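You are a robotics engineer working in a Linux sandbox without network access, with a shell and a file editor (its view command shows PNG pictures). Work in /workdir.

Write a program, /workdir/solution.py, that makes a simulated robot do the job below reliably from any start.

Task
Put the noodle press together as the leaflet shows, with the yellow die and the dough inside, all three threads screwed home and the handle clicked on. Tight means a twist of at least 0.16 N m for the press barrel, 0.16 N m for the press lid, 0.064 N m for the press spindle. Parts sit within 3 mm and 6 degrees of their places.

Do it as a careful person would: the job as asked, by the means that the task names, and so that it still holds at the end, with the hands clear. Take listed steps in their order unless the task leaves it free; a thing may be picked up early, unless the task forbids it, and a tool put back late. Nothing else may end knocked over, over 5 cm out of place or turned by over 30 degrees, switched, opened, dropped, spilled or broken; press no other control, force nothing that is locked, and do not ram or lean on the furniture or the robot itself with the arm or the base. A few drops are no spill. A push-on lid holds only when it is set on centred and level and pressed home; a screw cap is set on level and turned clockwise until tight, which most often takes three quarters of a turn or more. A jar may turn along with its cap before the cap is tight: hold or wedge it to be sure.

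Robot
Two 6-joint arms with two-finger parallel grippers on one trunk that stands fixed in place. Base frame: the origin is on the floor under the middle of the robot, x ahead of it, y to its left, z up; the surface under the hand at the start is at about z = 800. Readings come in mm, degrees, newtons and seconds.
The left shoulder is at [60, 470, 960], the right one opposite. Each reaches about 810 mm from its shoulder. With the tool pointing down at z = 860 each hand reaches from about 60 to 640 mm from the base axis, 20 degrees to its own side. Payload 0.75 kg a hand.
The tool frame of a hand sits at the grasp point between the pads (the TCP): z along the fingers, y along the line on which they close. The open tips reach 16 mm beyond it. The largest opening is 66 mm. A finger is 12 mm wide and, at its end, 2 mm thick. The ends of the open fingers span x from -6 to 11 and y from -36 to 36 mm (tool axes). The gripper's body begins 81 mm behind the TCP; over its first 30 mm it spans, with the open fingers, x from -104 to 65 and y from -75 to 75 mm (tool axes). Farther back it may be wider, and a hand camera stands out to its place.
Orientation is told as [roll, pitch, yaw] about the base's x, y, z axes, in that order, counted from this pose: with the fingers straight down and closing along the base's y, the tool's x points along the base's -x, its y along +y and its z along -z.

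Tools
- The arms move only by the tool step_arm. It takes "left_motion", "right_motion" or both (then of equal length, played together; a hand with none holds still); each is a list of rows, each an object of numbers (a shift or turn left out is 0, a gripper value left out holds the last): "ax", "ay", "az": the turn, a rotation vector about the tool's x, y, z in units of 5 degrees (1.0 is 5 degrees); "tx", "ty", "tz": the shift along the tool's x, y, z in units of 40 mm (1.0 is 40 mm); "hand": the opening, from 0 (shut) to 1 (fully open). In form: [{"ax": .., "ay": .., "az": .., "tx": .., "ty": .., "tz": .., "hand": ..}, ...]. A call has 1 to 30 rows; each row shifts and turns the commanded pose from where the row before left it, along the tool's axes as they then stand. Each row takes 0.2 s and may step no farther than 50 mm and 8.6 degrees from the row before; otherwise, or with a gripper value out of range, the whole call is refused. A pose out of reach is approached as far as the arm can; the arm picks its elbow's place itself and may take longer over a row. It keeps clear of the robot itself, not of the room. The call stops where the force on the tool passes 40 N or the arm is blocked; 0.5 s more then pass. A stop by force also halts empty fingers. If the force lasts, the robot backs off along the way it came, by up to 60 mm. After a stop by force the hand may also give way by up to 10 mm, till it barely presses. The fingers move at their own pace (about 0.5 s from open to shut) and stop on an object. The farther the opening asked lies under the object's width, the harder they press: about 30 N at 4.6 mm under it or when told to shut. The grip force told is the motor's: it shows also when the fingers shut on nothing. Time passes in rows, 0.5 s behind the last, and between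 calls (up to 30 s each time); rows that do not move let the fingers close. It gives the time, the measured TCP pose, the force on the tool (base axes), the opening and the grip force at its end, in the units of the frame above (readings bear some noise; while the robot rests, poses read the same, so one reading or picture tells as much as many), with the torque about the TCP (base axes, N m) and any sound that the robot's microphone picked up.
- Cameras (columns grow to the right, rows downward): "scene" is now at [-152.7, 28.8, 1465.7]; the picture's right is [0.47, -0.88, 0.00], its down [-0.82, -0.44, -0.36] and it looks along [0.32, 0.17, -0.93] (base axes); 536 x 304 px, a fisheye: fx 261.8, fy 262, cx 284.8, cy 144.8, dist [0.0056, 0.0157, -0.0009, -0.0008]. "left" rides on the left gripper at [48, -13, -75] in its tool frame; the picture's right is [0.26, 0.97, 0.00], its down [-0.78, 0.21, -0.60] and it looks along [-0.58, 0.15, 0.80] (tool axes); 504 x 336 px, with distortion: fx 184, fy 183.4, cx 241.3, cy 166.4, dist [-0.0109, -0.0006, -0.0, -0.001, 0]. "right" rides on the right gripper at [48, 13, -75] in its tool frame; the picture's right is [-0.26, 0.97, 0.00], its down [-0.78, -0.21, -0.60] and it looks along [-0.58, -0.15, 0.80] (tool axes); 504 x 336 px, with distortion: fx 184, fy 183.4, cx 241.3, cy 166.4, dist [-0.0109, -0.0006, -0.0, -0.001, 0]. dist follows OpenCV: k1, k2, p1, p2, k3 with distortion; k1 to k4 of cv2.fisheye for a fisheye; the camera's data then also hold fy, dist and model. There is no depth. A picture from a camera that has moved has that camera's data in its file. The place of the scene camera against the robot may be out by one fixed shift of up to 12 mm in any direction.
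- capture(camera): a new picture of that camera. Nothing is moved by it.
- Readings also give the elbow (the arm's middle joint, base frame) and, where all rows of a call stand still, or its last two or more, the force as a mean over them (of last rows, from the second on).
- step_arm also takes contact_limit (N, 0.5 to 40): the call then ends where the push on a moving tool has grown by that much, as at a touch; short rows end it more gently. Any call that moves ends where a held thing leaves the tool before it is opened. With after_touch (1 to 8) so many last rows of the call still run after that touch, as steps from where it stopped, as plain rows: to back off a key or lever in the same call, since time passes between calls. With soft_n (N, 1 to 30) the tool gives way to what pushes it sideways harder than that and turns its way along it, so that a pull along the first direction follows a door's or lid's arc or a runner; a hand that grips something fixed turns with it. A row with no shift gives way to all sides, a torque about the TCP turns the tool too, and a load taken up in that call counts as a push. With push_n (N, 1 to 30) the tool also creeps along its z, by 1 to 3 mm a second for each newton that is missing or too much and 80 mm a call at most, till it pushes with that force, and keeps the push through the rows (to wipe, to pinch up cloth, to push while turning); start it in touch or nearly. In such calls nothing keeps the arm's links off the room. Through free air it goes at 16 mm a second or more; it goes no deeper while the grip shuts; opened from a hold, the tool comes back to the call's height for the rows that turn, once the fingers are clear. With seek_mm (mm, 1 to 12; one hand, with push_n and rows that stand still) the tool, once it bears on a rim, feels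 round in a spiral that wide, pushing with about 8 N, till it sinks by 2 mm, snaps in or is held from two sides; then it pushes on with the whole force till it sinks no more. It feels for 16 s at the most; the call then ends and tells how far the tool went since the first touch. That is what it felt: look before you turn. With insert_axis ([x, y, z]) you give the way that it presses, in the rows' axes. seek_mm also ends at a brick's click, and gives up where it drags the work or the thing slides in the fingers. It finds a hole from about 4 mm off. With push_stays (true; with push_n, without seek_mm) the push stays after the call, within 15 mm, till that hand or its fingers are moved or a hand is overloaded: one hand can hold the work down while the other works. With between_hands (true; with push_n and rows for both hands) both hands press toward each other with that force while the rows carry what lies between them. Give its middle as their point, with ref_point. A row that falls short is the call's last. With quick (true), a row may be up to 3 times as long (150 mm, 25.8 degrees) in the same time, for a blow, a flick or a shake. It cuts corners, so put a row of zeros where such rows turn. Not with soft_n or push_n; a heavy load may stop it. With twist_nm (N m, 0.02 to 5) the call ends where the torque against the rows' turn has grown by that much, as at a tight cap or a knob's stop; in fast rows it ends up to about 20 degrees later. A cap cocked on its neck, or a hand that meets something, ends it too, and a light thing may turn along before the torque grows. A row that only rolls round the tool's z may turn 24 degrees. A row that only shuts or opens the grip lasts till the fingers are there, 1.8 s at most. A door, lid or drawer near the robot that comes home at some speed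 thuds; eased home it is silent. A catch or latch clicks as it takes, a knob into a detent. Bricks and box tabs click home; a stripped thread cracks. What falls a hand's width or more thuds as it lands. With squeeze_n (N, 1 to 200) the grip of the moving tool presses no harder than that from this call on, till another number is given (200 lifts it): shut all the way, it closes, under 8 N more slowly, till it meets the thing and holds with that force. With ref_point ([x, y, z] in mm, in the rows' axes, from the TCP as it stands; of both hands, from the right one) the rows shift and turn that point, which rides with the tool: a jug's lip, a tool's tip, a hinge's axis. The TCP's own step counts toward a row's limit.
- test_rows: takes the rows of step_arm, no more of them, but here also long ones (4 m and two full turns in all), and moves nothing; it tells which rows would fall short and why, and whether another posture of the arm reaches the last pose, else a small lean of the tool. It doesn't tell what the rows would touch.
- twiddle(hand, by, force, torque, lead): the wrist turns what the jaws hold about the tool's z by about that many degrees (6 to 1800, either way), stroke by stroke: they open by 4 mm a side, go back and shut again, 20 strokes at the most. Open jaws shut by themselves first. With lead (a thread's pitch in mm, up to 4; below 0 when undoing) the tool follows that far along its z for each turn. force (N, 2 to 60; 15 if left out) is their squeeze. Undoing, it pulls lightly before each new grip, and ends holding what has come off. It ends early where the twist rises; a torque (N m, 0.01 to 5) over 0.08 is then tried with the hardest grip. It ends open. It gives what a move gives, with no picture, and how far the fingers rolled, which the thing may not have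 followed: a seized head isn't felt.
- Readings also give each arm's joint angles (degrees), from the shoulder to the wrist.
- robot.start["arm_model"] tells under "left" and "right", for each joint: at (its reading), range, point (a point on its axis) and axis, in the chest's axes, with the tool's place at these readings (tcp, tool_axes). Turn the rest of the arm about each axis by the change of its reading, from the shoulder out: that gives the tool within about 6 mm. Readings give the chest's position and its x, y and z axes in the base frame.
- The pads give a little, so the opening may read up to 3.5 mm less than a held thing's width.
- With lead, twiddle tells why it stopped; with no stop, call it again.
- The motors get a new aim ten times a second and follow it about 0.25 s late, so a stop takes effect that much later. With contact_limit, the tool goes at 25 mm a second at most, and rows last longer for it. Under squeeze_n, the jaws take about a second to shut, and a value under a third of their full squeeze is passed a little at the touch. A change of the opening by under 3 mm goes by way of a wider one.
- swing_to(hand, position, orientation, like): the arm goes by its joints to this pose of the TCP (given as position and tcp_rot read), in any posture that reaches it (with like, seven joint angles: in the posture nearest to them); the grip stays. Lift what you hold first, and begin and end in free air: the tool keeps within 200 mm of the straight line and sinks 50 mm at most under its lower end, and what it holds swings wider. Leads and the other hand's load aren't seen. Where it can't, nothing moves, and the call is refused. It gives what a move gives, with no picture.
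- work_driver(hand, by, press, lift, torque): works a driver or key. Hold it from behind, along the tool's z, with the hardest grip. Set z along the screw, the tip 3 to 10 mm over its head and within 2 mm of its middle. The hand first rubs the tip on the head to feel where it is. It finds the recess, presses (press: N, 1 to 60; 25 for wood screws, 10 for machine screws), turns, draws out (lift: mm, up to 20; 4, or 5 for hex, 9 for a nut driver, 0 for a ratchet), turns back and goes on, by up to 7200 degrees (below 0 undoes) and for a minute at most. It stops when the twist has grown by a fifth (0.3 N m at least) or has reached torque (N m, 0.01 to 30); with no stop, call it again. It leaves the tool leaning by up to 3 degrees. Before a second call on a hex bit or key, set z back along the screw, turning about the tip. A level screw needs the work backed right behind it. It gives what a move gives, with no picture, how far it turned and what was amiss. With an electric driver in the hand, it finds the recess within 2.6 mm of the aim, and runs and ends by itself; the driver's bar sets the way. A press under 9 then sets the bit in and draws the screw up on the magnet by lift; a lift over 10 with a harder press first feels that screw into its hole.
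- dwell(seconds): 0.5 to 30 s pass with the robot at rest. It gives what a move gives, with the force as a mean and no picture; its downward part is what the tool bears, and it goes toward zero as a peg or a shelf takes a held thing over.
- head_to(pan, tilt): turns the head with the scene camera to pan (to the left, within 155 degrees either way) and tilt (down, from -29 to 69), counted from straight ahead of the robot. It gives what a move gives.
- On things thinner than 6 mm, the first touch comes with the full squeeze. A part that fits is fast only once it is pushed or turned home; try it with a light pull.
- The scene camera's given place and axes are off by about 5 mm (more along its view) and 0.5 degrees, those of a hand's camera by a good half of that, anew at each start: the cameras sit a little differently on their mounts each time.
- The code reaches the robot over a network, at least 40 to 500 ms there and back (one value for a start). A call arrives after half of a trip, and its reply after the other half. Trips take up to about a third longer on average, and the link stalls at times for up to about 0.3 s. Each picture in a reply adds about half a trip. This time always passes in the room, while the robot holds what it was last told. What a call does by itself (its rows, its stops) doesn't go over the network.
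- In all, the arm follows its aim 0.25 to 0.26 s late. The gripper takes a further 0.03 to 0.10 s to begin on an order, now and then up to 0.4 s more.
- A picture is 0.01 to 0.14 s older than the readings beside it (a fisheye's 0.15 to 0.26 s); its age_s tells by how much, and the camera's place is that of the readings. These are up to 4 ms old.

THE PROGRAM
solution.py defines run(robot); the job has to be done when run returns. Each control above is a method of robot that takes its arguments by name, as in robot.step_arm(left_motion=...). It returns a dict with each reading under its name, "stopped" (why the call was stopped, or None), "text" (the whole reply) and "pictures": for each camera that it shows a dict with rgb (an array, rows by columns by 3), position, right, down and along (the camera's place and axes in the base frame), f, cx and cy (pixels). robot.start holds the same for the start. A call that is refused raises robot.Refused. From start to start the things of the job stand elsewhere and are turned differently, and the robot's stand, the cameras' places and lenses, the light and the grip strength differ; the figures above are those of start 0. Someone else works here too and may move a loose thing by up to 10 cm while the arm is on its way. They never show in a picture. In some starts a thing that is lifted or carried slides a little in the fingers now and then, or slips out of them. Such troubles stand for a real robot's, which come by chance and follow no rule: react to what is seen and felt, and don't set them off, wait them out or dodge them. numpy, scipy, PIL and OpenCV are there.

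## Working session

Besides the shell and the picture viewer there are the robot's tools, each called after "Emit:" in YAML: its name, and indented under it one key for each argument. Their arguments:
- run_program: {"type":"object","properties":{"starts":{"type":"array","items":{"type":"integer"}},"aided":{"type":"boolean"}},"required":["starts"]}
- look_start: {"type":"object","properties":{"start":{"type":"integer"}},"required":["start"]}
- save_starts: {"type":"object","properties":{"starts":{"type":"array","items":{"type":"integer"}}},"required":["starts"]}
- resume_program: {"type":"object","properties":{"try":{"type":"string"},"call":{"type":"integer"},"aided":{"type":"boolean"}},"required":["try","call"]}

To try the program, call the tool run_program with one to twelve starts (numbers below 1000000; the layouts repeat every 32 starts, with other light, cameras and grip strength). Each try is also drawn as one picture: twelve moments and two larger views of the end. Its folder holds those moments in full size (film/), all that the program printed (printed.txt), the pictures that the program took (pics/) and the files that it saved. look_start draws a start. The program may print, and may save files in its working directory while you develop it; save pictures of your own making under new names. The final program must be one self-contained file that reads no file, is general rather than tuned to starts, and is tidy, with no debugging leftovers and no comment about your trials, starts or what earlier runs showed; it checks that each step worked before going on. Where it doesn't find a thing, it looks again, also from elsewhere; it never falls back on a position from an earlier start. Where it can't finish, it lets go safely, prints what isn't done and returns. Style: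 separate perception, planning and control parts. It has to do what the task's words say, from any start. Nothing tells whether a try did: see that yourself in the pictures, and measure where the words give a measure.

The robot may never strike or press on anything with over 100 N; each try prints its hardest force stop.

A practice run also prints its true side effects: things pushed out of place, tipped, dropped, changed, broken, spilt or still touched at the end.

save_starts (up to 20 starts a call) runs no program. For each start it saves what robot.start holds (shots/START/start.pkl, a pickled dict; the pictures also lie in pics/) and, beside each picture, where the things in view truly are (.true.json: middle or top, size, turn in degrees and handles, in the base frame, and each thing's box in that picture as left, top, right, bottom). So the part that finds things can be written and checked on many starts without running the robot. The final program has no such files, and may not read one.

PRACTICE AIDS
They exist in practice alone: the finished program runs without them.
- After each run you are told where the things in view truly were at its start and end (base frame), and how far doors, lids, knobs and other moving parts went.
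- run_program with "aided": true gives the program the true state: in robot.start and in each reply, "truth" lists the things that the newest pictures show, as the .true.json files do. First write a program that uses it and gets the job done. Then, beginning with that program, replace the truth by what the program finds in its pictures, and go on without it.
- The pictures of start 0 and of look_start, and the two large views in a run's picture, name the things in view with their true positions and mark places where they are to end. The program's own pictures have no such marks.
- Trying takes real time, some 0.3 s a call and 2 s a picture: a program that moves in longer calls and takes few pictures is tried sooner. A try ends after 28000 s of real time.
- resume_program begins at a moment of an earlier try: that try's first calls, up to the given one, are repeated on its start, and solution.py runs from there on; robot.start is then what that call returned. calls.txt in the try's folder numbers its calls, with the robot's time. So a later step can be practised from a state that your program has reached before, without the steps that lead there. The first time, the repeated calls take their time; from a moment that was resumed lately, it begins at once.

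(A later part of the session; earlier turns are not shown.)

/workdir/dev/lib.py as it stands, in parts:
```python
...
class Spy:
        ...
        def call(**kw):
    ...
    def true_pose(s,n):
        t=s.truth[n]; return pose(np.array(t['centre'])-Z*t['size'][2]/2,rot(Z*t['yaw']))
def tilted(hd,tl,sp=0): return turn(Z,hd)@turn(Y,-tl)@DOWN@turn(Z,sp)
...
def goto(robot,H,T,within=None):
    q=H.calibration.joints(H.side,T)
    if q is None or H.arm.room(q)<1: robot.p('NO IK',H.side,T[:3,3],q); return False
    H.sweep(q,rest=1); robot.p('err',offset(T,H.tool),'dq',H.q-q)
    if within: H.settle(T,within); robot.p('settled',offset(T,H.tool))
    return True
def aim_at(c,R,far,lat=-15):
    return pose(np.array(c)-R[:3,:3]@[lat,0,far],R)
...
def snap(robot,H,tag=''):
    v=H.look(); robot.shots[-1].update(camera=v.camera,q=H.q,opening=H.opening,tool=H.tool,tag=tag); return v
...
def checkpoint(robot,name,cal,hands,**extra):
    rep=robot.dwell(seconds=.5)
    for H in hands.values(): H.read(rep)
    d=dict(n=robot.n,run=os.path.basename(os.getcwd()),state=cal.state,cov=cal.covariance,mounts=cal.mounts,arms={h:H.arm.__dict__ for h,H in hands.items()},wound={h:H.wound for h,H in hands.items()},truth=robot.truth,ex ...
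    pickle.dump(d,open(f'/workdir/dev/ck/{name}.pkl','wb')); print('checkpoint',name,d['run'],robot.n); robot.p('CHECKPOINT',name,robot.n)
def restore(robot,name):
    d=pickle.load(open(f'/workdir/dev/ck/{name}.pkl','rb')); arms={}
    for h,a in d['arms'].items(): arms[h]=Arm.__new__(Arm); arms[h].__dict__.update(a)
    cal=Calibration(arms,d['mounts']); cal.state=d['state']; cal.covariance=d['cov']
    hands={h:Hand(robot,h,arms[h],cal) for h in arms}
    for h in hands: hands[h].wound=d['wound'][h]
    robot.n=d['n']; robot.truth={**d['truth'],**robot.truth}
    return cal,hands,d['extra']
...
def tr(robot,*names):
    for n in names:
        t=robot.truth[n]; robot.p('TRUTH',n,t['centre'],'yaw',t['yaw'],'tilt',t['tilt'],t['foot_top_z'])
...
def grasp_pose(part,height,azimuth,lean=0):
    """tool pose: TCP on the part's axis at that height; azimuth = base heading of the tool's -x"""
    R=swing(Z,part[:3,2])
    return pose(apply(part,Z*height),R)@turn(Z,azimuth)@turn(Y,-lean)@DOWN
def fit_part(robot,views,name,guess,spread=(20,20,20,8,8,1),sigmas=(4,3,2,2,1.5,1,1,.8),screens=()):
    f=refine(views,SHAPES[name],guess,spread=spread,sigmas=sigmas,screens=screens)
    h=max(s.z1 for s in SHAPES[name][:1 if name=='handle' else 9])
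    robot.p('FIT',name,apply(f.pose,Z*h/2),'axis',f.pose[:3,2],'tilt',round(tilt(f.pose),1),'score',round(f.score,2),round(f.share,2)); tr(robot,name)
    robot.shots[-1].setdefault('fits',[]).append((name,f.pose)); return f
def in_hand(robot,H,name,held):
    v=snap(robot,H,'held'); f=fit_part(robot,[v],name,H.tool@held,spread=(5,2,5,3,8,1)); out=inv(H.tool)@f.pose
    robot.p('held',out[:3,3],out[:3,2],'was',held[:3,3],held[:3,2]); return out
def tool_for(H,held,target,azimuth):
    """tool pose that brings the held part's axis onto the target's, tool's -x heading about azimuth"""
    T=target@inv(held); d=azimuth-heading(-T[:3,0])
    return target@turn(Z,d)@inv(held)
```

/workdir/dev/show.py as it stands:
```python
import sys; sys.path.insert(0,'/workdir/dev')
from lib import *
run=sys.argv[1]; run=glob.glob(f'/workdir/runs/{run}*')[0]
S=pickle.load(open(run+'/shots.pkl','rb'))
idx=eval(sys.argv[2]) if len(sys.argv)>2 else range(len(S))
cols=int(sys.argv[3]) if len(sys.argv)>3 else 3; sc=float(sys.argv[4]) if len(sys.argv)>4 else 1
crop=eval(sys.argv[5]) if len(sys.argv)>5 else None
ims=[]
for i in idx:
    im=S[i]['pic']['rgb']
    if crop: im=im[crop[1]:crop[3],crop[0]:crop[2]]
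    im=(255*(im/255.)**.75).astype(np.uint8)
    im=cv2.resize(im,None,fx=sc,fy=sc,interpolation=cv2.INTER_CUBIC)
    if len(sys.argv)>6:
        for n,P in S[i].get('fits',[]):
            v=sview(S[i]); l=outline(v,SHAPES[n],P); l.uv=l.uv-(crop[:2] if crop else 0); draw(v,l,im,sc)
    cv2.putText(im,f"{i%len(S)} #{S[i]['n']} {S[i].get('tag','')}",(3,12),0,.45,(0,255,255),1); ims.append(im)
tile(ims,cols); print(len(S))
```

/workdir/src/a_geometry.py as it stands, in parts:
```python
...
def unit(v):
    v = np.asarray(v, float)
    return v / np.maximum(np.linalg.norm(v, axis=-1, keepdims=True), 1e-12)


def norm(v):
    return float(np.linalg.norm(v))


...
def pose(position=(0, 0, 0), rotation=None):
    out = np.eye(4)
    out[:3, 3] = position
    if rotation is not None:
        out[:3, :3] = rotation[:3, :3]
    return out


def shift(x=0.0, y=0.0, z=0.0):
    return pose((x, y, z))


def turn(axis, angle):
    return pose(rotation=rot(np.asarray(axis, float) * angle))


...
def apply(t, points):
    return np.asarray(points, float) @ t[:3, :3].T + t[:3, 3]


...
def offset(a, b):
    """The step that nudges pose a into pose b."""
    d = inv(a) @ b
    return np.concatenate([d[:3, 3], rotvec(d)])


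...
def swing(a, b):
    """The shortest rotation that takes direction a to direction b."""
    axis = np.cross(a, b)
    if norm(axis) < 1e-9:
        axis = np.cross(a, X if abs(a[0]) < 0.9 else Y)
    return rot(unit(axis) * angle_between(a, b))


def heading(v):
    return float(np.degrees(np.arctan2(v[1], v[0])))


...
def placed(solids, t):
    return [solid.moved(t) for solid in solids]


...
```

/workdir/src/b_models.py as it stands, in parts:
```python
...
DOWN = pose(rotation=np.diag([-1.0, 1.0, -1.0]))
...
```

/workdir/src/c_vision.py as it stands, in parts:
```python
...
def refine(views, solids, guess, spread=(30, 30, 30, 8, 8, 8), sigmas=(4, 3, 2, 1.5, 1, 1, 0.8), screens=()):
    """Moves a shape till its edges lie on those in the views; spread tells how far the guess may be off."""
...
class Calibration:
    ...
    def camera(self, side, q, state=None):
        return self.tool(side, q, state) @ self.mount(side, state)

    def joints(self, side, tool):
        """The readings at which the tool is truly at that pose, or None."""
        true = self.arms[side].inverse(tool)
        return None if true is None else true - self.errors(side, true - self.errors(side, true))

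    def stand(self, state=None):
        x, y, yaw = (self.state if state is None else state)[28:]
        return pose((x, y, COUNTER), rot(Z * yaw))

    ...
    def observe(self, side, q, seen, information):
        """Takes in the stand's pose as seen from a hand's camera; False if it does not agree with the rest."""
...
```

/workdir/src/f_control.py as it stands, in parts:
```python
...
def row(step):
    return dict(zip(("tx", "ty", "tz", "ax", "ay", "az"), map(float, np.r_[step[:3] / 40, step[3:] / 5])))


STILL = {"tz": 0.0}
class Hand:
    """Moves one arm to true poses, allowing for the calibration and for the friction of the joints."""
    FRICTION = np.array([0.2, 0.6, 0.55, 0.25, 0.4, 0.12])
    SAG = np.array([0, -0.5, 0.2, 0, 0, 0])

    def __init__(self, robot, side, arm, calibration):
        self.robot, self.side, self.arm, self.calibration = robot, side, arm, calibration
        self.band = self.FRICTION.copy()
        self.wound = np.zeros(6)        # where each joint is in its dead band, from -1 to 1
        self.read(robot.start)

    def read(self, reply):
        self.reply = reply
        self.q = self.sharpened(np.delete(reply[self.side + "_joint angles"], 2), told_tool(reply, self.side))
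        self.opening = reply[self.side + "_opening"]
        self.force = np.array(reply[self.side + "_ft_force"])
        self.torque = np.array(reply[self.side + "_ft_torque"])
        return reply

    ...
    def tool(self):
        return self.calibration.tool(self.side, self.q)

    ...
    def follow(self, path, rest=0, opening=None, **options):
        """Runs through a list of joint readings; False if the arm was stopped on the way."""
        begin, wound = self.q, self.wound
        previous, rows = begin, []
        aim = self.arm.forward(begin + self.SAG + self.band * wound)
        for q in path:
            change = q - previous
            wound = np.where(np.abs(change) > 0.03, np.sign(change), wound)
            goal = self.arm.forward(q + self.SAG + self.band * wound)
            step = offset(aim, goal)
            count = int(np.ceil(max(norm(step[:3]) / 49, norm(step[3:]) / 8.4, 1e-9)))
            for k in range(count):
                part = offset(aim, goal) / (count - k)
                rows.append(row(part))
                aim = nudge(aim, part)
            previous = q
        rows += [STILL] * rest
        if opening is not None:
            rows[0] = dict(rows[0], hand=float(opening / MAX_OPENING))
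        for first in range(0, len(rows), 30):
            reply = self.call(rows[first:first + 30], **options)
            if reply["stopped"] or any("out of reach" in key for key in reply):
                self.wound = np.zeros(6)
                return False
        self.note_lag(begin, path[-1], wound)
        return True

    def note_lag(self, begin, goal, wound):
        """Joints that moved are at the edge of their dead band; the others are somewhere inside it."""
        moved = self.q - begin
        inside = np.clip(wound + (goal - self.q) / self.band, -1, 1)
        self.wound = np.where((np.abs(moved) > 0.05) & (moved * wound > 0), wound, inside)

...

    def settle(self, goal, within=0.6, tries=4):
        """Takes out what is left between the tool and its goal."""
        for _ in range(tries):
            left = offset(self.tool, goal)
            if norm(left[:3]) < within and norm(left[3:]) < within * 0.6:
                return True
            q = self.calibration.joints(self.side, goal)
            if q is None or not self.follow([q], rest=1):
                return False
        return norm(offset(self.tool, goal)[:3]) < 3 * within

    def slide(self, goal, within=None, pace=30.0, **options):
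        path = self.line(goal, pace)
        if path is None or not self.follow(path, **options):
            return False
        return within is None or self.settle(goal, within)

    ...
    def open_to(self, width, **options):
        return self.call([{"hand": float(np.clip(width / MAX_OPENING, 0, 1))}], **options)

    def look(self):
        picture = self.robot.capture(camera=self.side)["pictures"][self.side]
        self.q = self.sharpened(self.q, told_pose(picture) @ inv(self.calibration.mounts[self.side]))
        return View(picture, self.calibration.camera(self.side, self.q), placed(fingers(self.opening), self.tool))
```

```bash
cd /workdir; grep -v '^  #' runs/013_start13/log.txt | cut -c1-150 | head -52;  grep -v '^  #' runs/013_start13/log.txt | sed -n 50p | cut -c1-1200; python -c "
import numpy as np; np.set_printoptions(precision=2,suppress=True,linewidth=170)
d=np.load('runs/013_start13/steps.npy'); print(np.c_[d[:,:6]-d[0,:6],d[:,6:]-d[0,:6]][::2])"
```

```text
err [ 1.69  1.9   0.91 -0.33  0.79 -0.35] dq [-0.23  0.2   0.02 -0.1   0.64  0.14]
170 370 0 0 left hand would fall short: row 19, 20, 21, 22, 23, 24, 25, 26 (row 19: the arm would meet the robot's body; short by 7.0 mm and 0.0 degre
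170 370 0 90 left hand would fall short: row 19, 20, 21, 22, 23, 24, 25, 26 (row 19: the arm would meet the robot's body; short by 10.0 mm and 0.0 deg
170 370 0 180 left hand would fall short: row 1, 2, 3, 4, 5, 6, 7, 8, 9, 10, 11, 12, 13, 14, 15, 16, 17, 18, 19, 20, 21, 22, 23, 24, 25, 26 (row 1: jo
170 370 20 0 left hand would fall short: row 17, 18, 19, 20, 21, 22, 23, 24, 25, 26 (row 17: the arm would meet the robot's body; short by 7.0 mm and 
170 370 -20 0 left hand would fall short: row 21, 22, 23, 24, 25, 26 (row 21: the arm would meet the robot's body; short by 10.0 mm and 0.0 degrees; n
170 370 40 0 left hand would fall short: row 10, 11, 12, 13, 14, 15, 16, 17, 18, 19, 20, 21, 22, 23, 24, 25, 26 (row 10: the arm would meet the robot'
200 370 0 0 every row is in reach
200 370 0 90 left hand would fall short: row 21, 22, 23, 24, 25, 26 (row 21: the arm would meet the robot's body; short by 10.0 mm and 0.0 degrees; no
200 370 0 180 left hand would fall short: row 1, 2, 3, 4, 5, 6, 7, 8, 9, 10, 11, 12, 13, 14, 15, 16, 17, 18, 19, 20, 21, 22, 23, 24, 25, 26 (row 1: jo
200 370 20 0 left hand would fall short: row 22, 23, 24, 25, 26 (row 22: the arm would meet the robot's body; short by 11.0 mm and 0.0 degrees; no cle
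200 370 -20 0 every row is in reach
200 370 40 0 left hand would fall short: row 16, 17, 18, 19, 20, 21, 22, 23, 24, 25, 26 (row 16: the arm would meet the robot's body; short by 6.0 mm 
230 370 0 0 every row is in reach
230 370 0 90 every row is in reach
230 370 0 180 left hand would fall short: row 1, 2, 3, 4, 5, 6, 7, 8, 9, 10, 11, 12, 13, 14, 15, 16, 17, 18, 19, 20, 21, 22, 23, 24, 25, 26 (row 1: jo
230 370 20 0 every row is in reach
230 370 -20 0 every row is in reach
230 370 40 0 left hand would fall short: row 23, 24, 25, 26 (row 23: the arm would meet the robot's body; short by 6.0 mm and 0.0 degrees; no clear po
260 370 0 0 every row is in reach
260 370 0 90 every row is in reach
260 370 0 180 left hand would fall short: row 1, 2, 3, 4, 5, 6, 7, 8, 9, 10, 11, 12, 13, 14, 15, 16, 17, 18, 19, 20, 21, 22, 23, 24, 25, 26 (row 1: jo
260 370 20 0 every row is in reach
260 370 -20 0 every row is in reach
260 370 40 0 left hand would fall short: row 25, 26 (row 25: the arm would meet the robot's body; short by 6.0 mm and 0.0 degrees; no clear posture re
170 120 0 0 left hand would fall short: row 21, 22, 23, 24, 25, 26 (row 21: the arm would meet the robot's body; short by 9.0 mm and 0.0 degrees; no c
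170 120 0 90 left hand would fall short: row 21, 22, 23, 24, 25, 26 (row 21: the arm would meet the robot's body; short by 9.0 mm and 0.0 degrees; no 
170 120 0 180 left hand would fall short: row 1, 2, 3, 4, 5, 6, 7, 8, 9, 10, 11, 12, 13, 14, 15, 16, 17, 18, 19, 20, 21, 22, 23, 24, 25, 26 (row 1: jo
170 120 20 0 left hand would fall short: row 21, 22, 23, 24, 25, 26 (row 21: the arm would meet the robot's body; short by 10.0 mm and 0.0 degrees; no
170 120 -20 0 left hand would fall short: row 21, 22, 23, 24, 25, 26 (row 21: the arm would meet the robot's body; short by 8.0 mm and 0.0 degrees; no
170 120 40 0 left hand would fall short: row 21, 22, 23, 24, 25, 26 (row 21: the arm would meet the robot's body; short by 5.0 mm and 0.0 degrees; no 
200 120 0 0 every row is in reach
200 120 0 90 left hand would fall short: row 21, 22, 23, 24, 25, 26 (row 21: the arm would meet the robot's body; short by 9.0 mm and 0.0 degrees; no 
200 120 0 180 left hand would fall short: row 1, 2, 3, 4, 5, 6, 7, 8, 9, 10, 11, 12, 13, 14, 15, 16, 17, 18, 19, 20, 21, 22, 23, 24, 25, 26 (row 1: jo
200 120 20 0 left hand would fall short: row 26 (row 26: the arm would meet the robot's body; short by 4.0 mm and 0.0 degrees; no clear posture reache
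200 120 -20 0 every row is in reach
200 120 40 0 left hand would fall short: row 24, 25, 26 (row 24: the arm would meet the robot's body; short by 6.0 mm and 0.0 degrees; no clear postur
230 120 0 0 every row is in reach
230 120 0 90 every row is in reach
230 120 0 180 left hand would fall short: row 1, 2, 3, 4, 5, 6, 7, 8, 9, 10, 11, 12, 13, 14, 15, 16, 17, 18, 19, 20, 21, 22, 23, 24, 25, 26 (row 1: jo
230 120 20 0 every row is in reach
230 120 -20 0 every row is in reach
230 120 40 0 left hand would fall short: row 25, 26 (row 25: the arm would meet the robot's body; short by 6.0 mm and 0.0 degrees; no clear posture re
260 120 0 0 every row is in reach
260 120 0 90 every row is in reach
260 120 0 180 left hand would fall short: row 1, 2, 3, 4, 5, 6, 7, 8, 9, 10, 11, 12, 13, 14, 15, 16, 17, 18, 19, 20, 21, 22, 23, 24, 25, 26 (row 1: jo
260 120 20 0 every row is in reach
260 120 -20 0 every row is in reach
260 120 40 0 left hand would fall short: row 25, 26 (row 25: the arm would meet the robot's body; short by 4.0 mm and 0.0 degrees; no clear posture re
{'stopped': None, 'text': "left hand would fall short: row 25, 26 (row 25: the arm would meet the robot's body; short by 4.0 mm and 0.0 degrees; no cl
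err [ 0.36  0.8   0.3  -0.29  0.25  0.12] dq [ 0.02  0.11 -0.08 -0.27  0.25 -0.05]
{'stopped': None, 'text': "left hand would fall short: row 25, 26 (row 25: the arm would meet the robot's body; short by 4.0 mm and 0.0 degrees; no clear posture reaches the last pose from here; it does with the tool turned by [-8.0, 11.0, -7.0] degrees about the base axes)", 'left hand would fall short': "row 25, 26 (row 25: the arm would meet the robot's body; short by 4.0 mm and 0.0 degrees; no clear posture reaches the last pose from here; it does with the tool turned by [-8.0, 11.0, -7.0] degrees about the base axes)", 'pictures': {}} 12.529289722442627
[[ 0.    0.    0.    0.    0.    0.   -0.06 -0.14  0.12 -0.15 -0.13 -0.12]
 [ 0.18  0.3  -0.3   0.3   0.3   0.3   0.16  0.26 -0.35 -0.08  0.42  0.12]
 [ 0.36  0.6  -0.6   0.6   0.6   0.6   0.21  0.37 -0.41  0.36  0.49  0.2 ]
 [ 0.54  0.9  -0.9   0.9   0.9   0.9   0.59  0.86 -0.99  0.42  0.94  0.7 ]
 [ 0.54  0.9  -0.9   0.9   0.9   0.9   0.63  0.89 -1.08  0.94  1.01  0.66]
 [ 0.36  0.6  -0.6   0.6   0.6   0.6   0.64  0.84 -1.    0.72  0.95  0.6 ]
 [ 0.18  0.3  -0.3   0.3   0.3   0.3   0.42  0.94 -1.15  0.57  0.73  0.2 ]
 [ 0.    0.    0.    0.    0.    0.    0.19  0.94 -0.89  0.35  0.33 -0.13]
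 [-0.18 -0.3   0.3  -0.3  -0.3  -0.3   0.16  0.87 -0.54 -0.17  0.03 -0.19]
 [-0.36 -0.6   0.6  -0.6  -0.6  -0.6  -0.15  0.67 -0.23 -0.54 -0.5  -0.46]
 [-0.54 -0.9   0.9  -0.9  -0.9  -0.9  -0.42  0.52 -0.17 -0.55 -0.5  -0.73]
 [-0.72 -1.2   1.2  -1.2  -1.2  -1.2  -0.53  0.15  0.22 -1.08 -0.73 -1.15]
 [-0.72 -1.2   1.2  -1.2  -1.2  -1.2  -0.8   0.05  0.3  -1.09 -0.8  -1.33]
 [-0.54 -0.9   0.9  -0.9  -0.9  -0.9  -0.73  0.01  0.36 -1.   -0.83 -1.17]
 [-0.36 -0.6   0.6  -0.6  -0.6  -0.6  -0.42 -0.    0.32 -0.93 -0.31 -0.85]
 [-0.18 -0.3   0.3  -0.3  -0.3  -0.3  -0.21 -0.01  0.29 -0.63 -0.33 -0.7 ]
 [ 0.    0.    0.    0.    0.    0.    0.09 -0.   -0.13 -0.22  0.2  -0.33]
 [ 0.18  0.3  -0.3   0.3   0.3   0.3   0.24  0.15 -0.22  0.01  0.26  0.38]
 [ 0.36  0.6  -0.6   0.6   0.6   0.6   0.38  0.62 -0.73  0.41  0.85  0.49]
 [ 0.54  0.9  -0.9   0.9   0.9   0.9   0.53  0.58 -0.74  0.49  0.87  0.63]
 [ 0.63  1.05 -1.05  1.05  1.05  1.05  0.66  1.04 -1.24  0.9   1.44  0.84]]
```

```bash
cd /workdir; python - <<'EOF'
p='src/f_control.py'; s=open(p).read()
s=s.replace("FRICTION = np.array([0.2, 0.6, 0.55, 0.25, 0.4, 0.12])","FRICTION = np.array([0.12, 0.58, 0.42, 0.14, 0.24, 0.08])\n    LEAST_STEP = np.array([0.1, 0.16, 0.14, 0.16, 0.2, 0.25])")
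s=s.replace('''        moved = self.q - begin
''','''        moved, swung = self.q - begin, np.abs(wound - self.wound)
        if np.abs(moved).max() < 8:
            beyond = np.clip((self.q - goal) * wound, -0.4, 0.4) + 0.03
            self.band = np.clip(self.band - 0.12 * beyond * swung, 0.3 * self.FRICTION, 2 * self.FRICTION)
''')
a=s.index("    def settle("); b=s.index("    def slide(")
s=s[:a]+'''    def settle(self, goal, within=1.0, tries=4):
        """Takes out what is left between the tool and its goal; joints that are near enough stay put."""
        for _ in range(tries):
            left = offset(self.tool, goal)
            q = self.calibration.joints(self.side, goal)
            if q is None:
                return False
            off = np.abs(q - self.q) > self.LEAST_STEP
            if not off.any() or (norm(left[:3] * [1, 1, 0.6]) < within and norm(left[3:5]) < 0.7 * within):
                break
            if not self.follow([np.where(off, q, self.q)]):
                return False
        return True

'''+s[b:]
s=s.replace("wound = np.where(np.abs(change) > 0.03, np.sign(change), wound)","wound = np.where(np.abs(change) > 0.02, np.sign(change), wound)")
open(p,'w').write(s)
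EOF
cat >> dev/lib.py <<'EOF'
def at(robot,H,T): robot.p('at',offset(T,H.tool),'band',H.band)
def pick(robot,H,name,part,height,az,opening,lean=0,upright=True,lift=70,views=((70,0),)):
    def G(part): return grasp_pose(pose(apply(part,Z*height))@shift(z=-height) if upright else part,height,az,lean)
    vs=[]
    for far,sp in views:
        assert goto(robot,H,G(part)@shift(z=-far)@turn(Z,sp)); vs.append(snap(robot,H))
    part=fit_part(robot,vs,name,part,spread=(10,10,10,3,3,1)).pose; g=G(part)
    H.open_to(opening)
    assert H.slide(g@shift(z=-25),within=1); at(robot,H,g@shift(z=-25))
    v=snap(robot,H); part=fit_part(robot,[v],name,part,spread=(4,4,4,1,1,1)).pose; g=G(part)
    assert H.slide(g,within=1.2,pace=10); at(robot,H,g); snap(robot,H,'open')
    H.open_to(0); snap(robot,H,'shut'); tr(robot,name); assert H.opening>3
    held=inv(H.tool)@part
    H.slide(shift(z=lift)@H.tool,rest=1)
    return in_hand(robot,H,name,held)
def hover(robot,H,name,held,level,az,gap=12,high=45):
    cal=H.calibration; seat=cal.stand()@shift(z=level)
    goto(robot,H,tool_for(H,held,seat@shift(z=high),az))
    for k in range(2):
        v=H.look(); v.screens+=placed(SHAPES[name],H.tool@held); f=refine([v],SHAPES['stand'],cal.stand(),screens=placed(getattr(cal,'tower',[]),cal.stand()))
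        ok=cal.observe(H.side,H.q,inv(v.camera)@f.pose,f.information); robot.p('stand',ok,round(f.score,2),round(f.share,2),offset(cal.stand()@shift(z=level),cal.camera(H.side,H.q)@inv(v.camera)@f.pose@shift(z=level)))
        held=in_hand(robot,H,name,held); seat=cal.stand()@shift(z=level)
        robot.p('rel',(inv(seat)@H.tool@held)[:3,3],(inv(seat)@H.tool@held)[:3,2])
        if k==0: H.slide(tool_for(H,held,seat@shift(z=gap),az),within=.8)
    return held,seat
def rel(robot,H,held,seat): robot.p('rel',(inv(seat)@H.tool@held)[:3,3],(inv(seat)@H.tool@held)[:3,2])
EOF
cat > solution.py <<'EOF'
import sys; sys.path.insert(0,'/workdir/dev')
from lib import *
@runner
def run(robot):
    cal,hands,_=restore(robot,'a13'); L,R=hands['left'],hands['right']
    die=pose([212,372,813],swing(Z,unit([-.39,-.05,.92])))@shift(z=-8)
    goto(robot,L,pose([230,372,930],DOWN))
    G=pose(apply(die,Z*9)+[0,0,12.5],DOWN)
    goto(robot,L,G@shift(z=-60)); v=snap(robot,L); L.open_to(58)
    die=fit_part(robot,[v],'die',die,spread=(10,10,10,1,1,1)).pose
    G=pose(apply(die,Z*9)+[1.5,0,12.5],DOWN)
    assert L.slide(G@shift(z=-20),within=1); at(robot,L,G); assert L.slide(G,within=1,pace=10); at(robot,L,G); snap(robot,L,'open')
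    L.open_to(0); snap(robot,L,'shut'); tr(robot,'die'); assert L.opening>30
    held=inv(L.tool)@die
    L.slide(shift(z=60)@L.tool,rest=1)
    held=in_hand(robot,L,'die',held)
    goto(robot,L,shift(z=60)@L.tool)
    az=heading(cal.stand()[:3,3]-L.arm.shoulder)
    held,seat=hover(robot,L,'die',held,77.5,az); snap(robot,R)
    checkpoint(robot,'b13',cal,hands,held=held)
    L.call([{'tz':.1}]*5,contact_limit=6); rel(robot,L,held,seat)
    snap(robot,L); snap(robot,R); tr(robot,'die')
    L.call([STILL]*5,push_n=8,seek_mm=4); rel(robot,L,held,seat)
    snap(robot,L); snap(robot,R); tr(robot,'die','stand')
    L.open_to(56); L.call([{'tz':-.5}]*3); snap(robot,L); snap(robot,R); tr(robot,'die','stand')
    checkpoint(robot,'c13',cal,hands)
EOF
cat > dev/lg.sh <<'EOF'
#!/bin/bash
d=$(ls -d /workdir/runs/${1}* | head -1); grep -v 'capture' $d/log.txt | sed -e "s/'left_motion'/L/; s/'right_motion'/R/; s/; the commanded pose is now the measured one//g; s/, 'stopped in row[^}]*//; s/{'stopped in row[^}]*}//" | cut -c1-${2:-230}
EOF
chmod +x dev/lg.sh
```

```text
(no output)
```

Emit:
resume_program:
  try: "011_start13"
  call: 58
  aided: true

```text
start 13: the program ran to its end; ended at 127 s after 37 calls; force stops 0; side effects: none; picture: runs/014_start13/film.png
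truly, at the start (base frame, mm): noodle press stand middle [343.0, 189.0, 841.0], turned 6.0 degrees; yellow noodle die middle [213.0, 371.0, 813.0], turned 96.0 degrees; dough log middle [345.0, 385.0, 835.0], turned 81.0 degrees; press piston middle [330.0, 569.0, 817.0], turned -12.0 degrees; press barrel middle [243.0, -44.0, 860.0], turned 65.0 degrees; press lid middle [501.0, 100.0, 816.0], turned 18.0 degrees; press spindle middle [239.0, 74.0, 846.0], turned -150.0 degrees; press handle middle [273.0, -184.0, 826.0], turned 52.0 degrees; blue noodle die middle [277.0, 360.0, 818.0], turned -87.0 degrees; carton flap middle [702.0, -490.0, 824.0], turned to 0.0 degrees (shut 0.0, open 170.0); white draining board middle [319.0, 437.0, 805.0], turned -87.0 degrees; full tissue pack middle [661.0, -296.0, 836.0]; green noodle die middle [270.0, 510.0, 818.0], turned -87.0 degrees; noodle press leaflet middle [540.0, 535.0, 933.0], turned -90.0 degrees; food bag carton middle [780.0, -439.0, 826.0], turned -147.0 degrees
truly, at the end (base frame, mm): noodle press stand middle [343.0, 189.0, 841.0], turned 6.0 degrees; yellow noodle die middle [342.0, 189.0, 884.0], turned 49.0 degrees; dough log middle [345.0, 385.0, 835.0], turned 81.0 degrees; press piston middle [330.0, 569.0, 817.0], turned -12.0 degrees; press barrel middle [243.0, -44.0, 860.0], turned 65.0 degrees; press lid middle [501.0, 100.0, 816.0], turned 18.0 degrees; press spindle middle [239.0, 74.0, 846.0], turned -150.0 degrees; press handle middle [273.0, -184.0, 826.0], turned 52.0 degrees; white draining board middle [325.0, -75.0, 820.0], turned -90.0 degrees; large folded baking paper sheet middle [532.0, 125.0, 800.0], its own corners [[453.0, -55.0, 800.0], [453.0, -55.0, 800.0],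 [452.0, 305.0, 800.0], [452.0, 305.0, 800.0]], 52% lying open; blue noodle die middle [277.0, 360.0, 818.0], turned -87.0 degrees; white draining board middle [319.0, 437.0, 805.0], turned -87.0 degrees; kettle switch middle [653.0, 333.0, 838.0], turned to 0.0 degrees (shut 0.0, open 14.0); green noodle die middle [270.0, 510.0, 818.0], turned -87.0 degrees; kitchen scale tare button middle [677.0, -9.0, 819.0], slid to -0.0 (shut 0.0, open 2.0); noodle press leaflet middle [540.0, 535.0, 933.0], turned -90.0 degrees
truly, parts that move: carton flap turns from 0 (shut) to 170 (open) degrees: 0 at the start, 0 to 0 on the way, 0 at the end; kettle switch turns from 0 (shut) to 14 (open) degrees: 0 at the start, 0 to 0 on the way, 0 at the end; left wide cupboard door turns from 0 (shut) to 108 (open) degrees: 0 at the start, 0 to 0 on the way, 0 at the end; kitchen scale tare button slides from 0 (shut) to 2 (open) mm: -0 at the start, -0 to -0 on the way, -0 at the end
checkpoint b13 014_start13 84
checkpoint c13 014_start13 95
```

```bash
cd /workdir; dev/lg.sh 014 300; python dev/show.py 014 'range(len(S))' 4 1 '(60,0,440,260)' f
```

```text
  #59 92.8 step {L: 24} [225.8, 365.3, 930.6] [-3.7, 0.3, 6.5] F [0.0, 0.9, -2.4] T [-0.07, -0.03, 0.01] o 65.5 0.0  
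err [ 1.12  1.66 -1.39 -0.04  0.04 -0.22] dq [-0.24 -0.5   0.06 -0.02  0.48 -0.02]
  #60 94.0 step {L: 3} [208.4, 364.0, 884.7] [-3.4, 0.3, 6.7] F [0.2, 0.7, 1.4] T [0.05, 0.08, 0.0] o 65.5 0.1  
err [ 0.24 -0.68  1.14 -0.04  0.06  0.18] dq [ 0.23  0.28  0.06 -0.   -0.27  0.05]
  #62 94.8 step {L: 1} [207.6, 363.7, 883.7] [-3.3, 0.5, 6.8] F [0.4, -0.2, 1.8] T [0.04, 0.04, -0.01] o 57.7 0.0  
FIT die [209.81 370.86 819.46] axis [-0.39 -0.05  0.92] tilt 23.3 score 0.67 1.0
TRUTH die [213.0, 371.0, 813.0] yaw 96.0 tilt 23 [796.0, 829.0]
  #63 96.1 step {L: 2} [209.5, 364.0, 854.1] [-3.1, 0.1, 7.5] F [0.8, -0.8, 1.8] T [0.0, 0.1, 0.04] o 57.7 0.0  
  #64 96.8 step {L: 1} [208.5, 364.9, 851.5] [-3.3, 0.0, 6.8] F [0.8, -0.7, 1.3] T [0.04, 0.05, -0.03] o 57.7 0.1  
at [  0.17   0.09 -18.75   0.18  -0.03   0.54] band [0.12 0.58 0.42 0.14 0.24 0.02]
  #65 97.8 step {L: 2} [210.2, 365.8, 833.9] [-2.9, -0.2, 7.5] F [0.2, -0.3, 1.6] T [0.05, 0.05, -0.03] o 57.7 0.2  
  #66 98.6 step {L: 1} [209.4, 366.5, 833.0] [-2.8, 0.0, 7.5] F [0.5, 0.3, 1.4] T [0.06, 0.06, -0.01] o 57.7 0.1  
at [-0.3   0.89  0.03 -0.08  0.11  0.07] band [0.12 0.58 0.42 0.14 0.24 0.07]
  #68 100.1 step {L: 1} [209.0, 366.8, 832.5] [-2.7, 0.1, 7.6] F [-0.9, 1.0, 4.3] T [-0.02, -0.05, 0.01] o 42.3 25.2  
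TRUTH die [213.0, 371.0, 813.0] yaw 96.0 tilt 23 [796.0, 830.0]
  #70 101.4 step {L: 3} [207.2, 364.2, 893.1] [-3.5, -0.2, 6.9] F [0.2, 0.1, -3.2] T [-0.05, -0.04, -0.02] o 42.3 25.2  
FIT die [210.61 370.67 875.43] axis [-0.27 -0.01  0.96] tilt 15.9 score 0.64 0.9
TRUTH die [213.0, 370.0, 873.0] yaw 96.0 tilt 24 [856.0, 891.0]
held [-2.34 -1.23 26.  ] [ 0.26 -0.   -0.96] was [-2.67 -0.79 19.74] [ 0.4  -0.05 -0.92]
  #72 102.8 step {L: 3} [205.8, 362.9, 951.6] [-3.9, 0.2, 5.9] F [-0.2, 0.2, -1.7] T [-0.01, -0.11, -0.03] o 42.3 25.3  
err [ 0.47 -0.21  0.97  0.08  0.26  0.16] dq [-0.09  0.15  0.1   0.22 -0.08 -0.32]
  #73 105.1 step {L: 9} [342.3, 180.1, 943.9] [-2.7, 14.9, -39.9] F [-3.3, 3.6, -0.3] T [-0.04, -0.08, 0.03] o 42.3 25.0  
err [-0.74 -0.68  2.57 -0.02  0.77  0.09] dq [ 0.1   0.67 -0.38  0.    0.48 -0.  ]
stand True 0.77 0.59 [-0.04  0.86  0.05 -0.25 -0.05 -0.06]
FIT die [341.07 188.05 930.59] axis [-0.03  0.15  0.99] tilt 8.6 score 0.58 0.87
TRUTH die [344.0, 186.0, 925.0] yaw 52.0 tilt 7 [915.0, 936.0]
held [-2.03 -3.26 22.5 ] [ 0.39  0.08 -0.92] was [-2.34 -1.23 26.  ] [ 0.26 -0.   -0.96]
rel [-1.52 -2.57 45.18] [-0.01  0.15  0.99]
  #76 106.6 step {L: 2} [344.1, 180.4, 910.5] [2.6, 21.9, -39.8] F [-3.4, 3.3, -0.9] T [-0.06, -0.05, 0.02] o 42.3 24.7  
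  #77 107.3 step {L: 1} [345.4, 180.3, 908.4] [3.0, 21.8, -39.8] F [0.8, -0.4, 1.1] T [0.02, 0.08, 0.03] o 42.3 24.7  
  #78 108.1 step {L: 1} [344.0, 180.1, 906.7] [3.1, 21.8, -40.0] F [3.3, -2.6, -0.8] T [-0.04, 0.02, 0.01] o 42.3 24.6  
  #79 108.8 step {L: 1} [341.4, 180.7, 906.7] [3.0, 22.4, -40.1] F [1.3, -2.0, -2.0] T [-0.04, -0.07, -0.03] o 42.3 24.7  
  #80 109.6 step {L: 1} [343.6, 179.4, 907.7] [2.7, 21.8, -39.9] F [0.6, -0.1, -2.7] T [0.08, 0.04, -0.03] o 42.3 24.9  
stand True 0.73 0.57 [ 0.19  0.4  -0.45 -0.72  0.   -0.11]
FIT die [342.75 187.98 898.17] axis [0.03 0.05 1.  ] tilt 3.2 score 0.65 0.83
TRUTH die [346.0, 188.0, 891.0] yaw 50.0 tilt 5 [881.0, 901.0]
held [-1.79 -4.12 20.75] [ 0.41  0.13 -0.9 ] was [-2.03 -3.26 22.5 ] [ 0.39  0.08 -0.92]
rel [-0.14 -2.05 12.68] [0.03 0.05 1.  ]
  #84 111.3 dwel {'seconds': 0.5} [344.1, 179.3, 908.2] [2.7, 21.7, -39.9] F [0.2, -0.6, -2.8] T [0.1, 0.06, 0.0] o 42.3 24.3  
CHECKPOINT b13 84
  #85 112.6 step {L: 5, 'contact_limit': 6} [345.2, 177.8, 907.5] [2.5, 20.5, -40.0] F [-0.9, 0.9, -1.4] T [-0.02, -0.11, -0.01] o 42.3 25.0 stopped in row 4 (left hand): the force on the tool changed by as much as was asked; the commanded pose now lies on the row's line, as far along as the tool go
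rel [ 0.94 -3.67 12.24] [0.02 0.06 1.  ]
TRUTH die [347.0, 186.0, 891.0] yaw 50.0 tilt 5 [881.0, 901.0]
  #88 123.2 step {L: 5, 'push_n': 8, 'seek_mm': 4} [339.9, 180.8, 901.3] [1.2, 19.0, -42.2] F [0.5, -0.4, -0.6] T [0.04, 0.01, -0.01] o 42.3 24.4 stopped in row 5 (left hand): it sank and bears again, or is held from two sides {'the left tool went since the first touch': [-4.8, 2.7, -5.5]}
rel [-3.77 -0.52  5.64] [0.03 0.1  1.  ]
TRUTH die [342.0, 189.0, 885.0] yaw 49.0 tilt 2 [876.0, 894.0]
TRUTH stand [343.0, 189.0, 841.0] yaw 6.0 tilt 0 [800.0, 882.0]
  #91 124.4 step {L: 1} [340.3, 181.1, 901.3] [1.3, 19.0, -42.1] F [-0.4, 0.0, -0.5] T [-0.03, 0.03, 0.02] o 56.3 0.1  
  #92 125.5 step {L: 3} [351.7, 168.5, 959.3] [1.4, 18.8, -42.1] F [-3.2, 4.5, -0.5] T [-0.09, -0.02, -0.01] o 56.3 0.1  
TRUTH die [342.0, 189.0, 884.0] yaw 49.0 tilt 0 [876.0, 892.0]
TRUTH stand [343.0, 189.0, 841.0] yaw 6.0 tilt 0 [800.0, 882.0]
  #95 126.8 dwel {'seconds': 0.5} [351.7, 168.1, 959.6] [1.3, 18.8, -42.1] F [-2.6, 2.7, -0.3] T [0.0, -0.07, -0.03] o 56.3 0.1  
CHECKPOINT c13 95
15
```

View /workdir/dev/m.png

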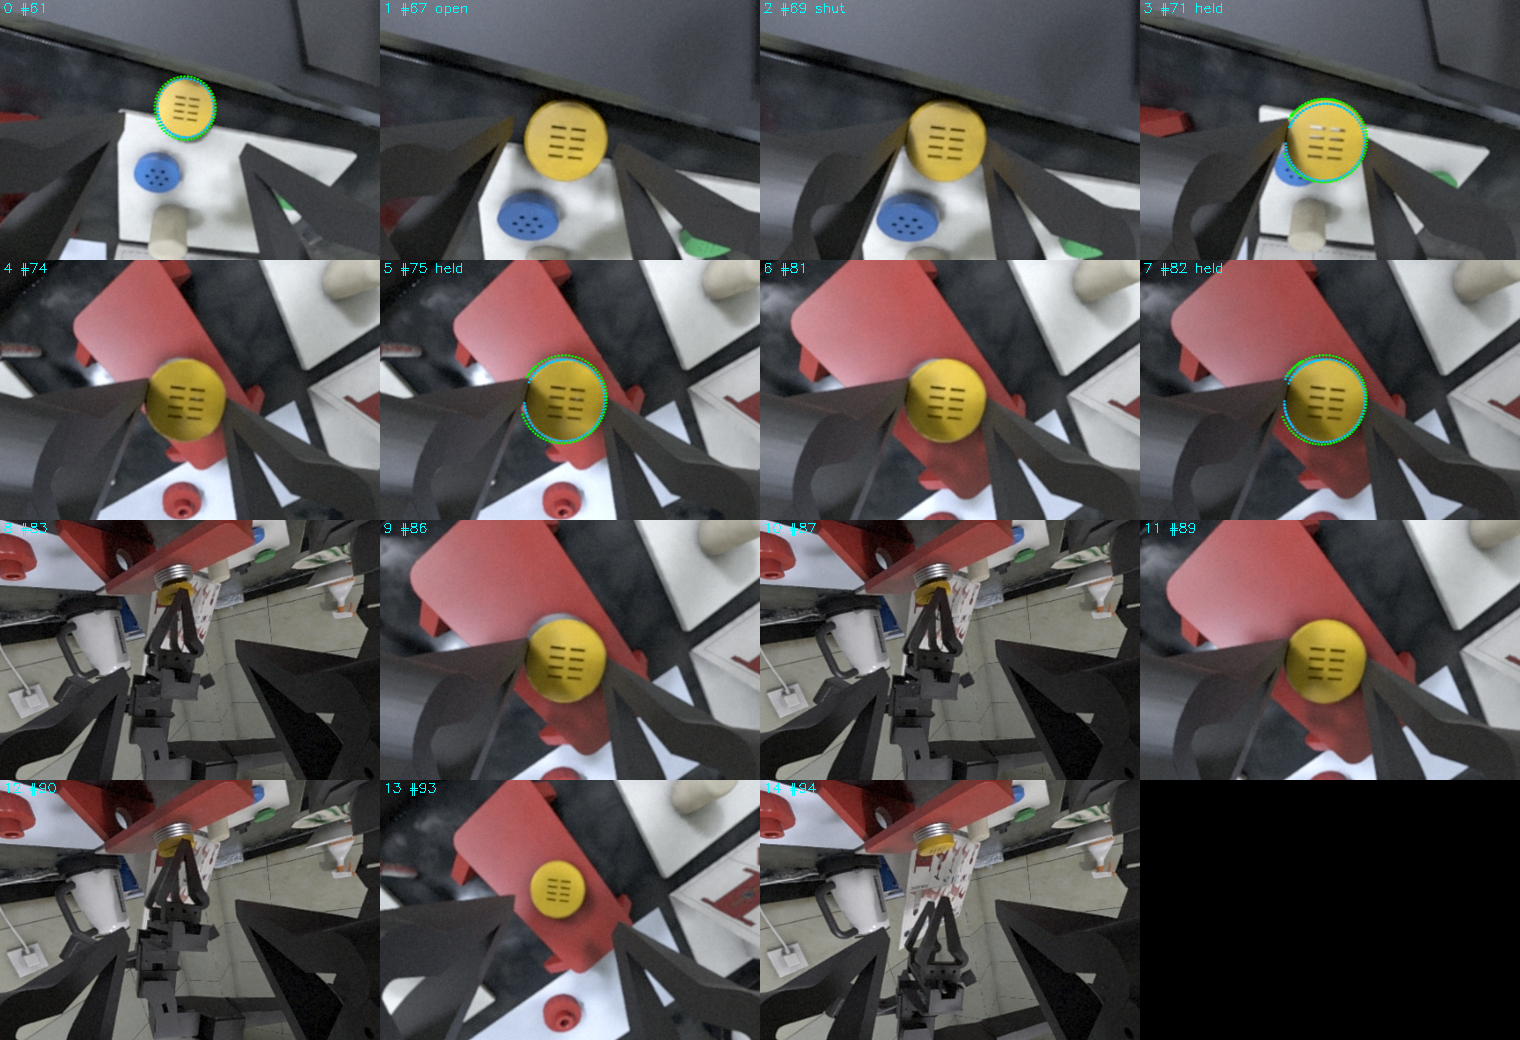

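```bash
cd /workdir; sed -i 's|"die": \[.*|"die": [Solid("yellow", 0, 6, 15), Solid("yellow", 6, 15.5, 22)],|' src/b_models.py
cat >> dev/lib.py <<'EOF'
def orbit(robot,H,name,views,h=None):
    c=np.array(robot.truth[name]['centre']); hd=heading(c-H.arm.shoulder)
    for tl,far,sp,dh in views:
        if goto(robot,H,aim_at(c,tilted(hd+dh,tl,sp),far,-5)): snap(robot,H,'orbit '+name)
def roll(robot,H,deg,step=12,**kw):
    n=int(np.ceil(abs(deg)/step)); return H.call([{'az':deg/n/5}]*n,**kw)
EOF
cat > solution.py <<'EOF'
import sys; sys.path.insert(0,'/workdir/dev')
from lib import *
@runner
def run(robot):
    cal,hands,_=restore(robot,'c13'); L,R=hands['left'],hands['right']
    orbit(robot,L,'die',[(0,60,0,0),(0,60,100,0),(0,60,-100,0),(40,70,180,0),(60,70,0,0)])
    goto(robot,L,pose([300,200,1080],tilted(-50,0,0)))
    goto(robot,R,pose([300,-330,1080],DOWN))
    b=robot.true_pose('barrel'); az=heading(b[:3,3]-L.arm.shoulder)
    held=pick(robot,L,'barrel',b,90,az,66,views=((70,90),(70,0)),lift=110)
    az=heading(cal.stand()[:3,3]-L.arm.shoulder)
    goto(robot,L,tool_for(L,held,cal.stand()@shift(z=130),az+120))
    c=apply(cal.stand(),[0,0,100]); goto(robot,R,aim_at(c,tilted(heading(c-R.arm.shoulder),75,0),130,20))
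    held,seat=hover(robot,L,'barrel',held,70,az+120,gap=30,high=50); snap(robot,R)
    checkpoint(robot,'d13',cal,hands,held=held)
    L.call([{'tz':.1}]*8,contact_limit=6); rel(robot,L,held,seat)
    snap(robot,L); snap(robot,R); tr(robot,'barrel')
    L.call([STILL]*5,push_n=8,seek_mm=4); rel(robot,L,held,seat)
    snap(robot,L); snap(robot,R); tr(robot,'barrel','die','stand')
    checkpoint(robot,'e13',cal,hands,held=held)
    L.open_to(66); snap(robot,L); snap(robot,R); tr(robot,'barrel','die','stand')
    L.open_to(0)
    for k in range(3):
        for j in range(4):
            roll(robot,L,60,push_n=6,twist_nm=.15); snap(robot,R); tr(robot,'barrel','stand')
            if L.reply['stopped']: return
        L.open_to(66); roll(robot,L,-240,24); L.open_to(0)
EOF
```

```text
(no output)
```

Emit:
resume_program:
  try: "014_start13"
  call: 95
  aided: true

```text
start 13: the program ran to its end; ended at 246 s after 84 calls; force stops 0; side effects: noodle barrel is still touched; picture: runs/015_start13/film.png
truly, at the start (base frame, mm): noodle press stand middle [343.0, 189.0, 841.0], turned 6.0 degrees; yellow noodle die middle [213.0, 371.0, 813.0], turned 96.0 degrees; dough log middle [345.0, 385.0, 835.0], turned 81.0 degrees; press piston middle [330.0, 569.0, 817.0], turned -12.0 degrees; press barrel middle [243.0, -44.0, 860.0], turned 65.0 degrees; press lid middle [501.0, 100.0, 816.0], turned 18.0 degrees; press spindle middle [239.0, 74.0, 846.0], turned -150.0 degrees; press handle middle [273.0, -184.0, 826.0], turned 52.0 degrees; blue noodle die middle [277.0, 360.0, 818.0], turned -87.0 degrees; carton flap middle [702.0, -490.0, 824.0], turned to 0.0 degrees (shut 0.0, open 170.0); white draining board middle [319.0,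 437.0, 805.0], turned -87.0 degrees; full tissue pack middle [661.0, -296.0, 836.0]; green noodle die middle [270.0, 510.0, 818.0], turned -87.0 degrees; noodle press leaflet middle [540.0, 535.0, 933.0], turned -90.0 degrees; food bag carton middle [780.0, -439.0, 826.0], turned -147.0 degrees
truly, at the end (base frame, mm): noodle press stand middle [345.0, 187.0, 841.0], turned 6.0 degrees; yellow noodle die middle [345.0, 187.0, 884.0], turned 25.0 degrees; dough log middle [345.0, 385.0, 835.0], turned 81.0 degrees; press piston middle [330.0, 569.0, 817.0], turned -12.0 degrees; press barrel middle [345.0, 187.0, 923.0], turned -136.0 degrees; press lid middle [501.0, 100.0, 816.0], turned 18.0 degrees; press spindle middle [239.0, 74.0, 846.0], turned -150.0 degrees; press handle middle [273.0, -184.0, 826.0], turned 52.0 degrees; white draining board middle [325.0, -75.0, 820.0], turned -90.0 degrees; blue noodle die middle [277.0, 360.0, 818.0], turned -87.0 degrees; large folded baking paper sheet middle [532.0, 125.0, 800.0], its own corners [[453.0, -55.0, 800.0], [453.0, -55.0, 800.0], [452.0, 305.0, 800.0], [452.0, 305.0, 800.0]], 52% lying open; white draining board middle [319.0, 437.0, 805.0], turned -87.0 degrees; green noodle die middle [270.0, 510.0, 818.0], turned -87.0 degrees; kettle switch middle [653.0, 333.0, 838.0], turned to 0.0 degrees (shut 0.0, open 14.0); noodle press leaflet middle [540.0, 535.0, 933.0], turned -90.0 degrees; unwrapped baking paper roll middle [665.0, -115.0, 825.0], turned 0.0 degrees
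truly, parts that move: carton flap turns from 0 (shut) to 170 (open) degrees: 0 at the start, 0 to 0 on the way, 0 at the end; kettle switch turns from 0 (shut) to 14 (open) degrees: 0 at the start, 0 to 0 on the way, 0 at the end; kitchen scale tare button slides from 0 (shut) to 2 (open) mm: -0 at the start, -0 to -0 on the way, -0 at the end
checkpoint d13 015_start13 135
checkpoint e13 015_start13 142
```

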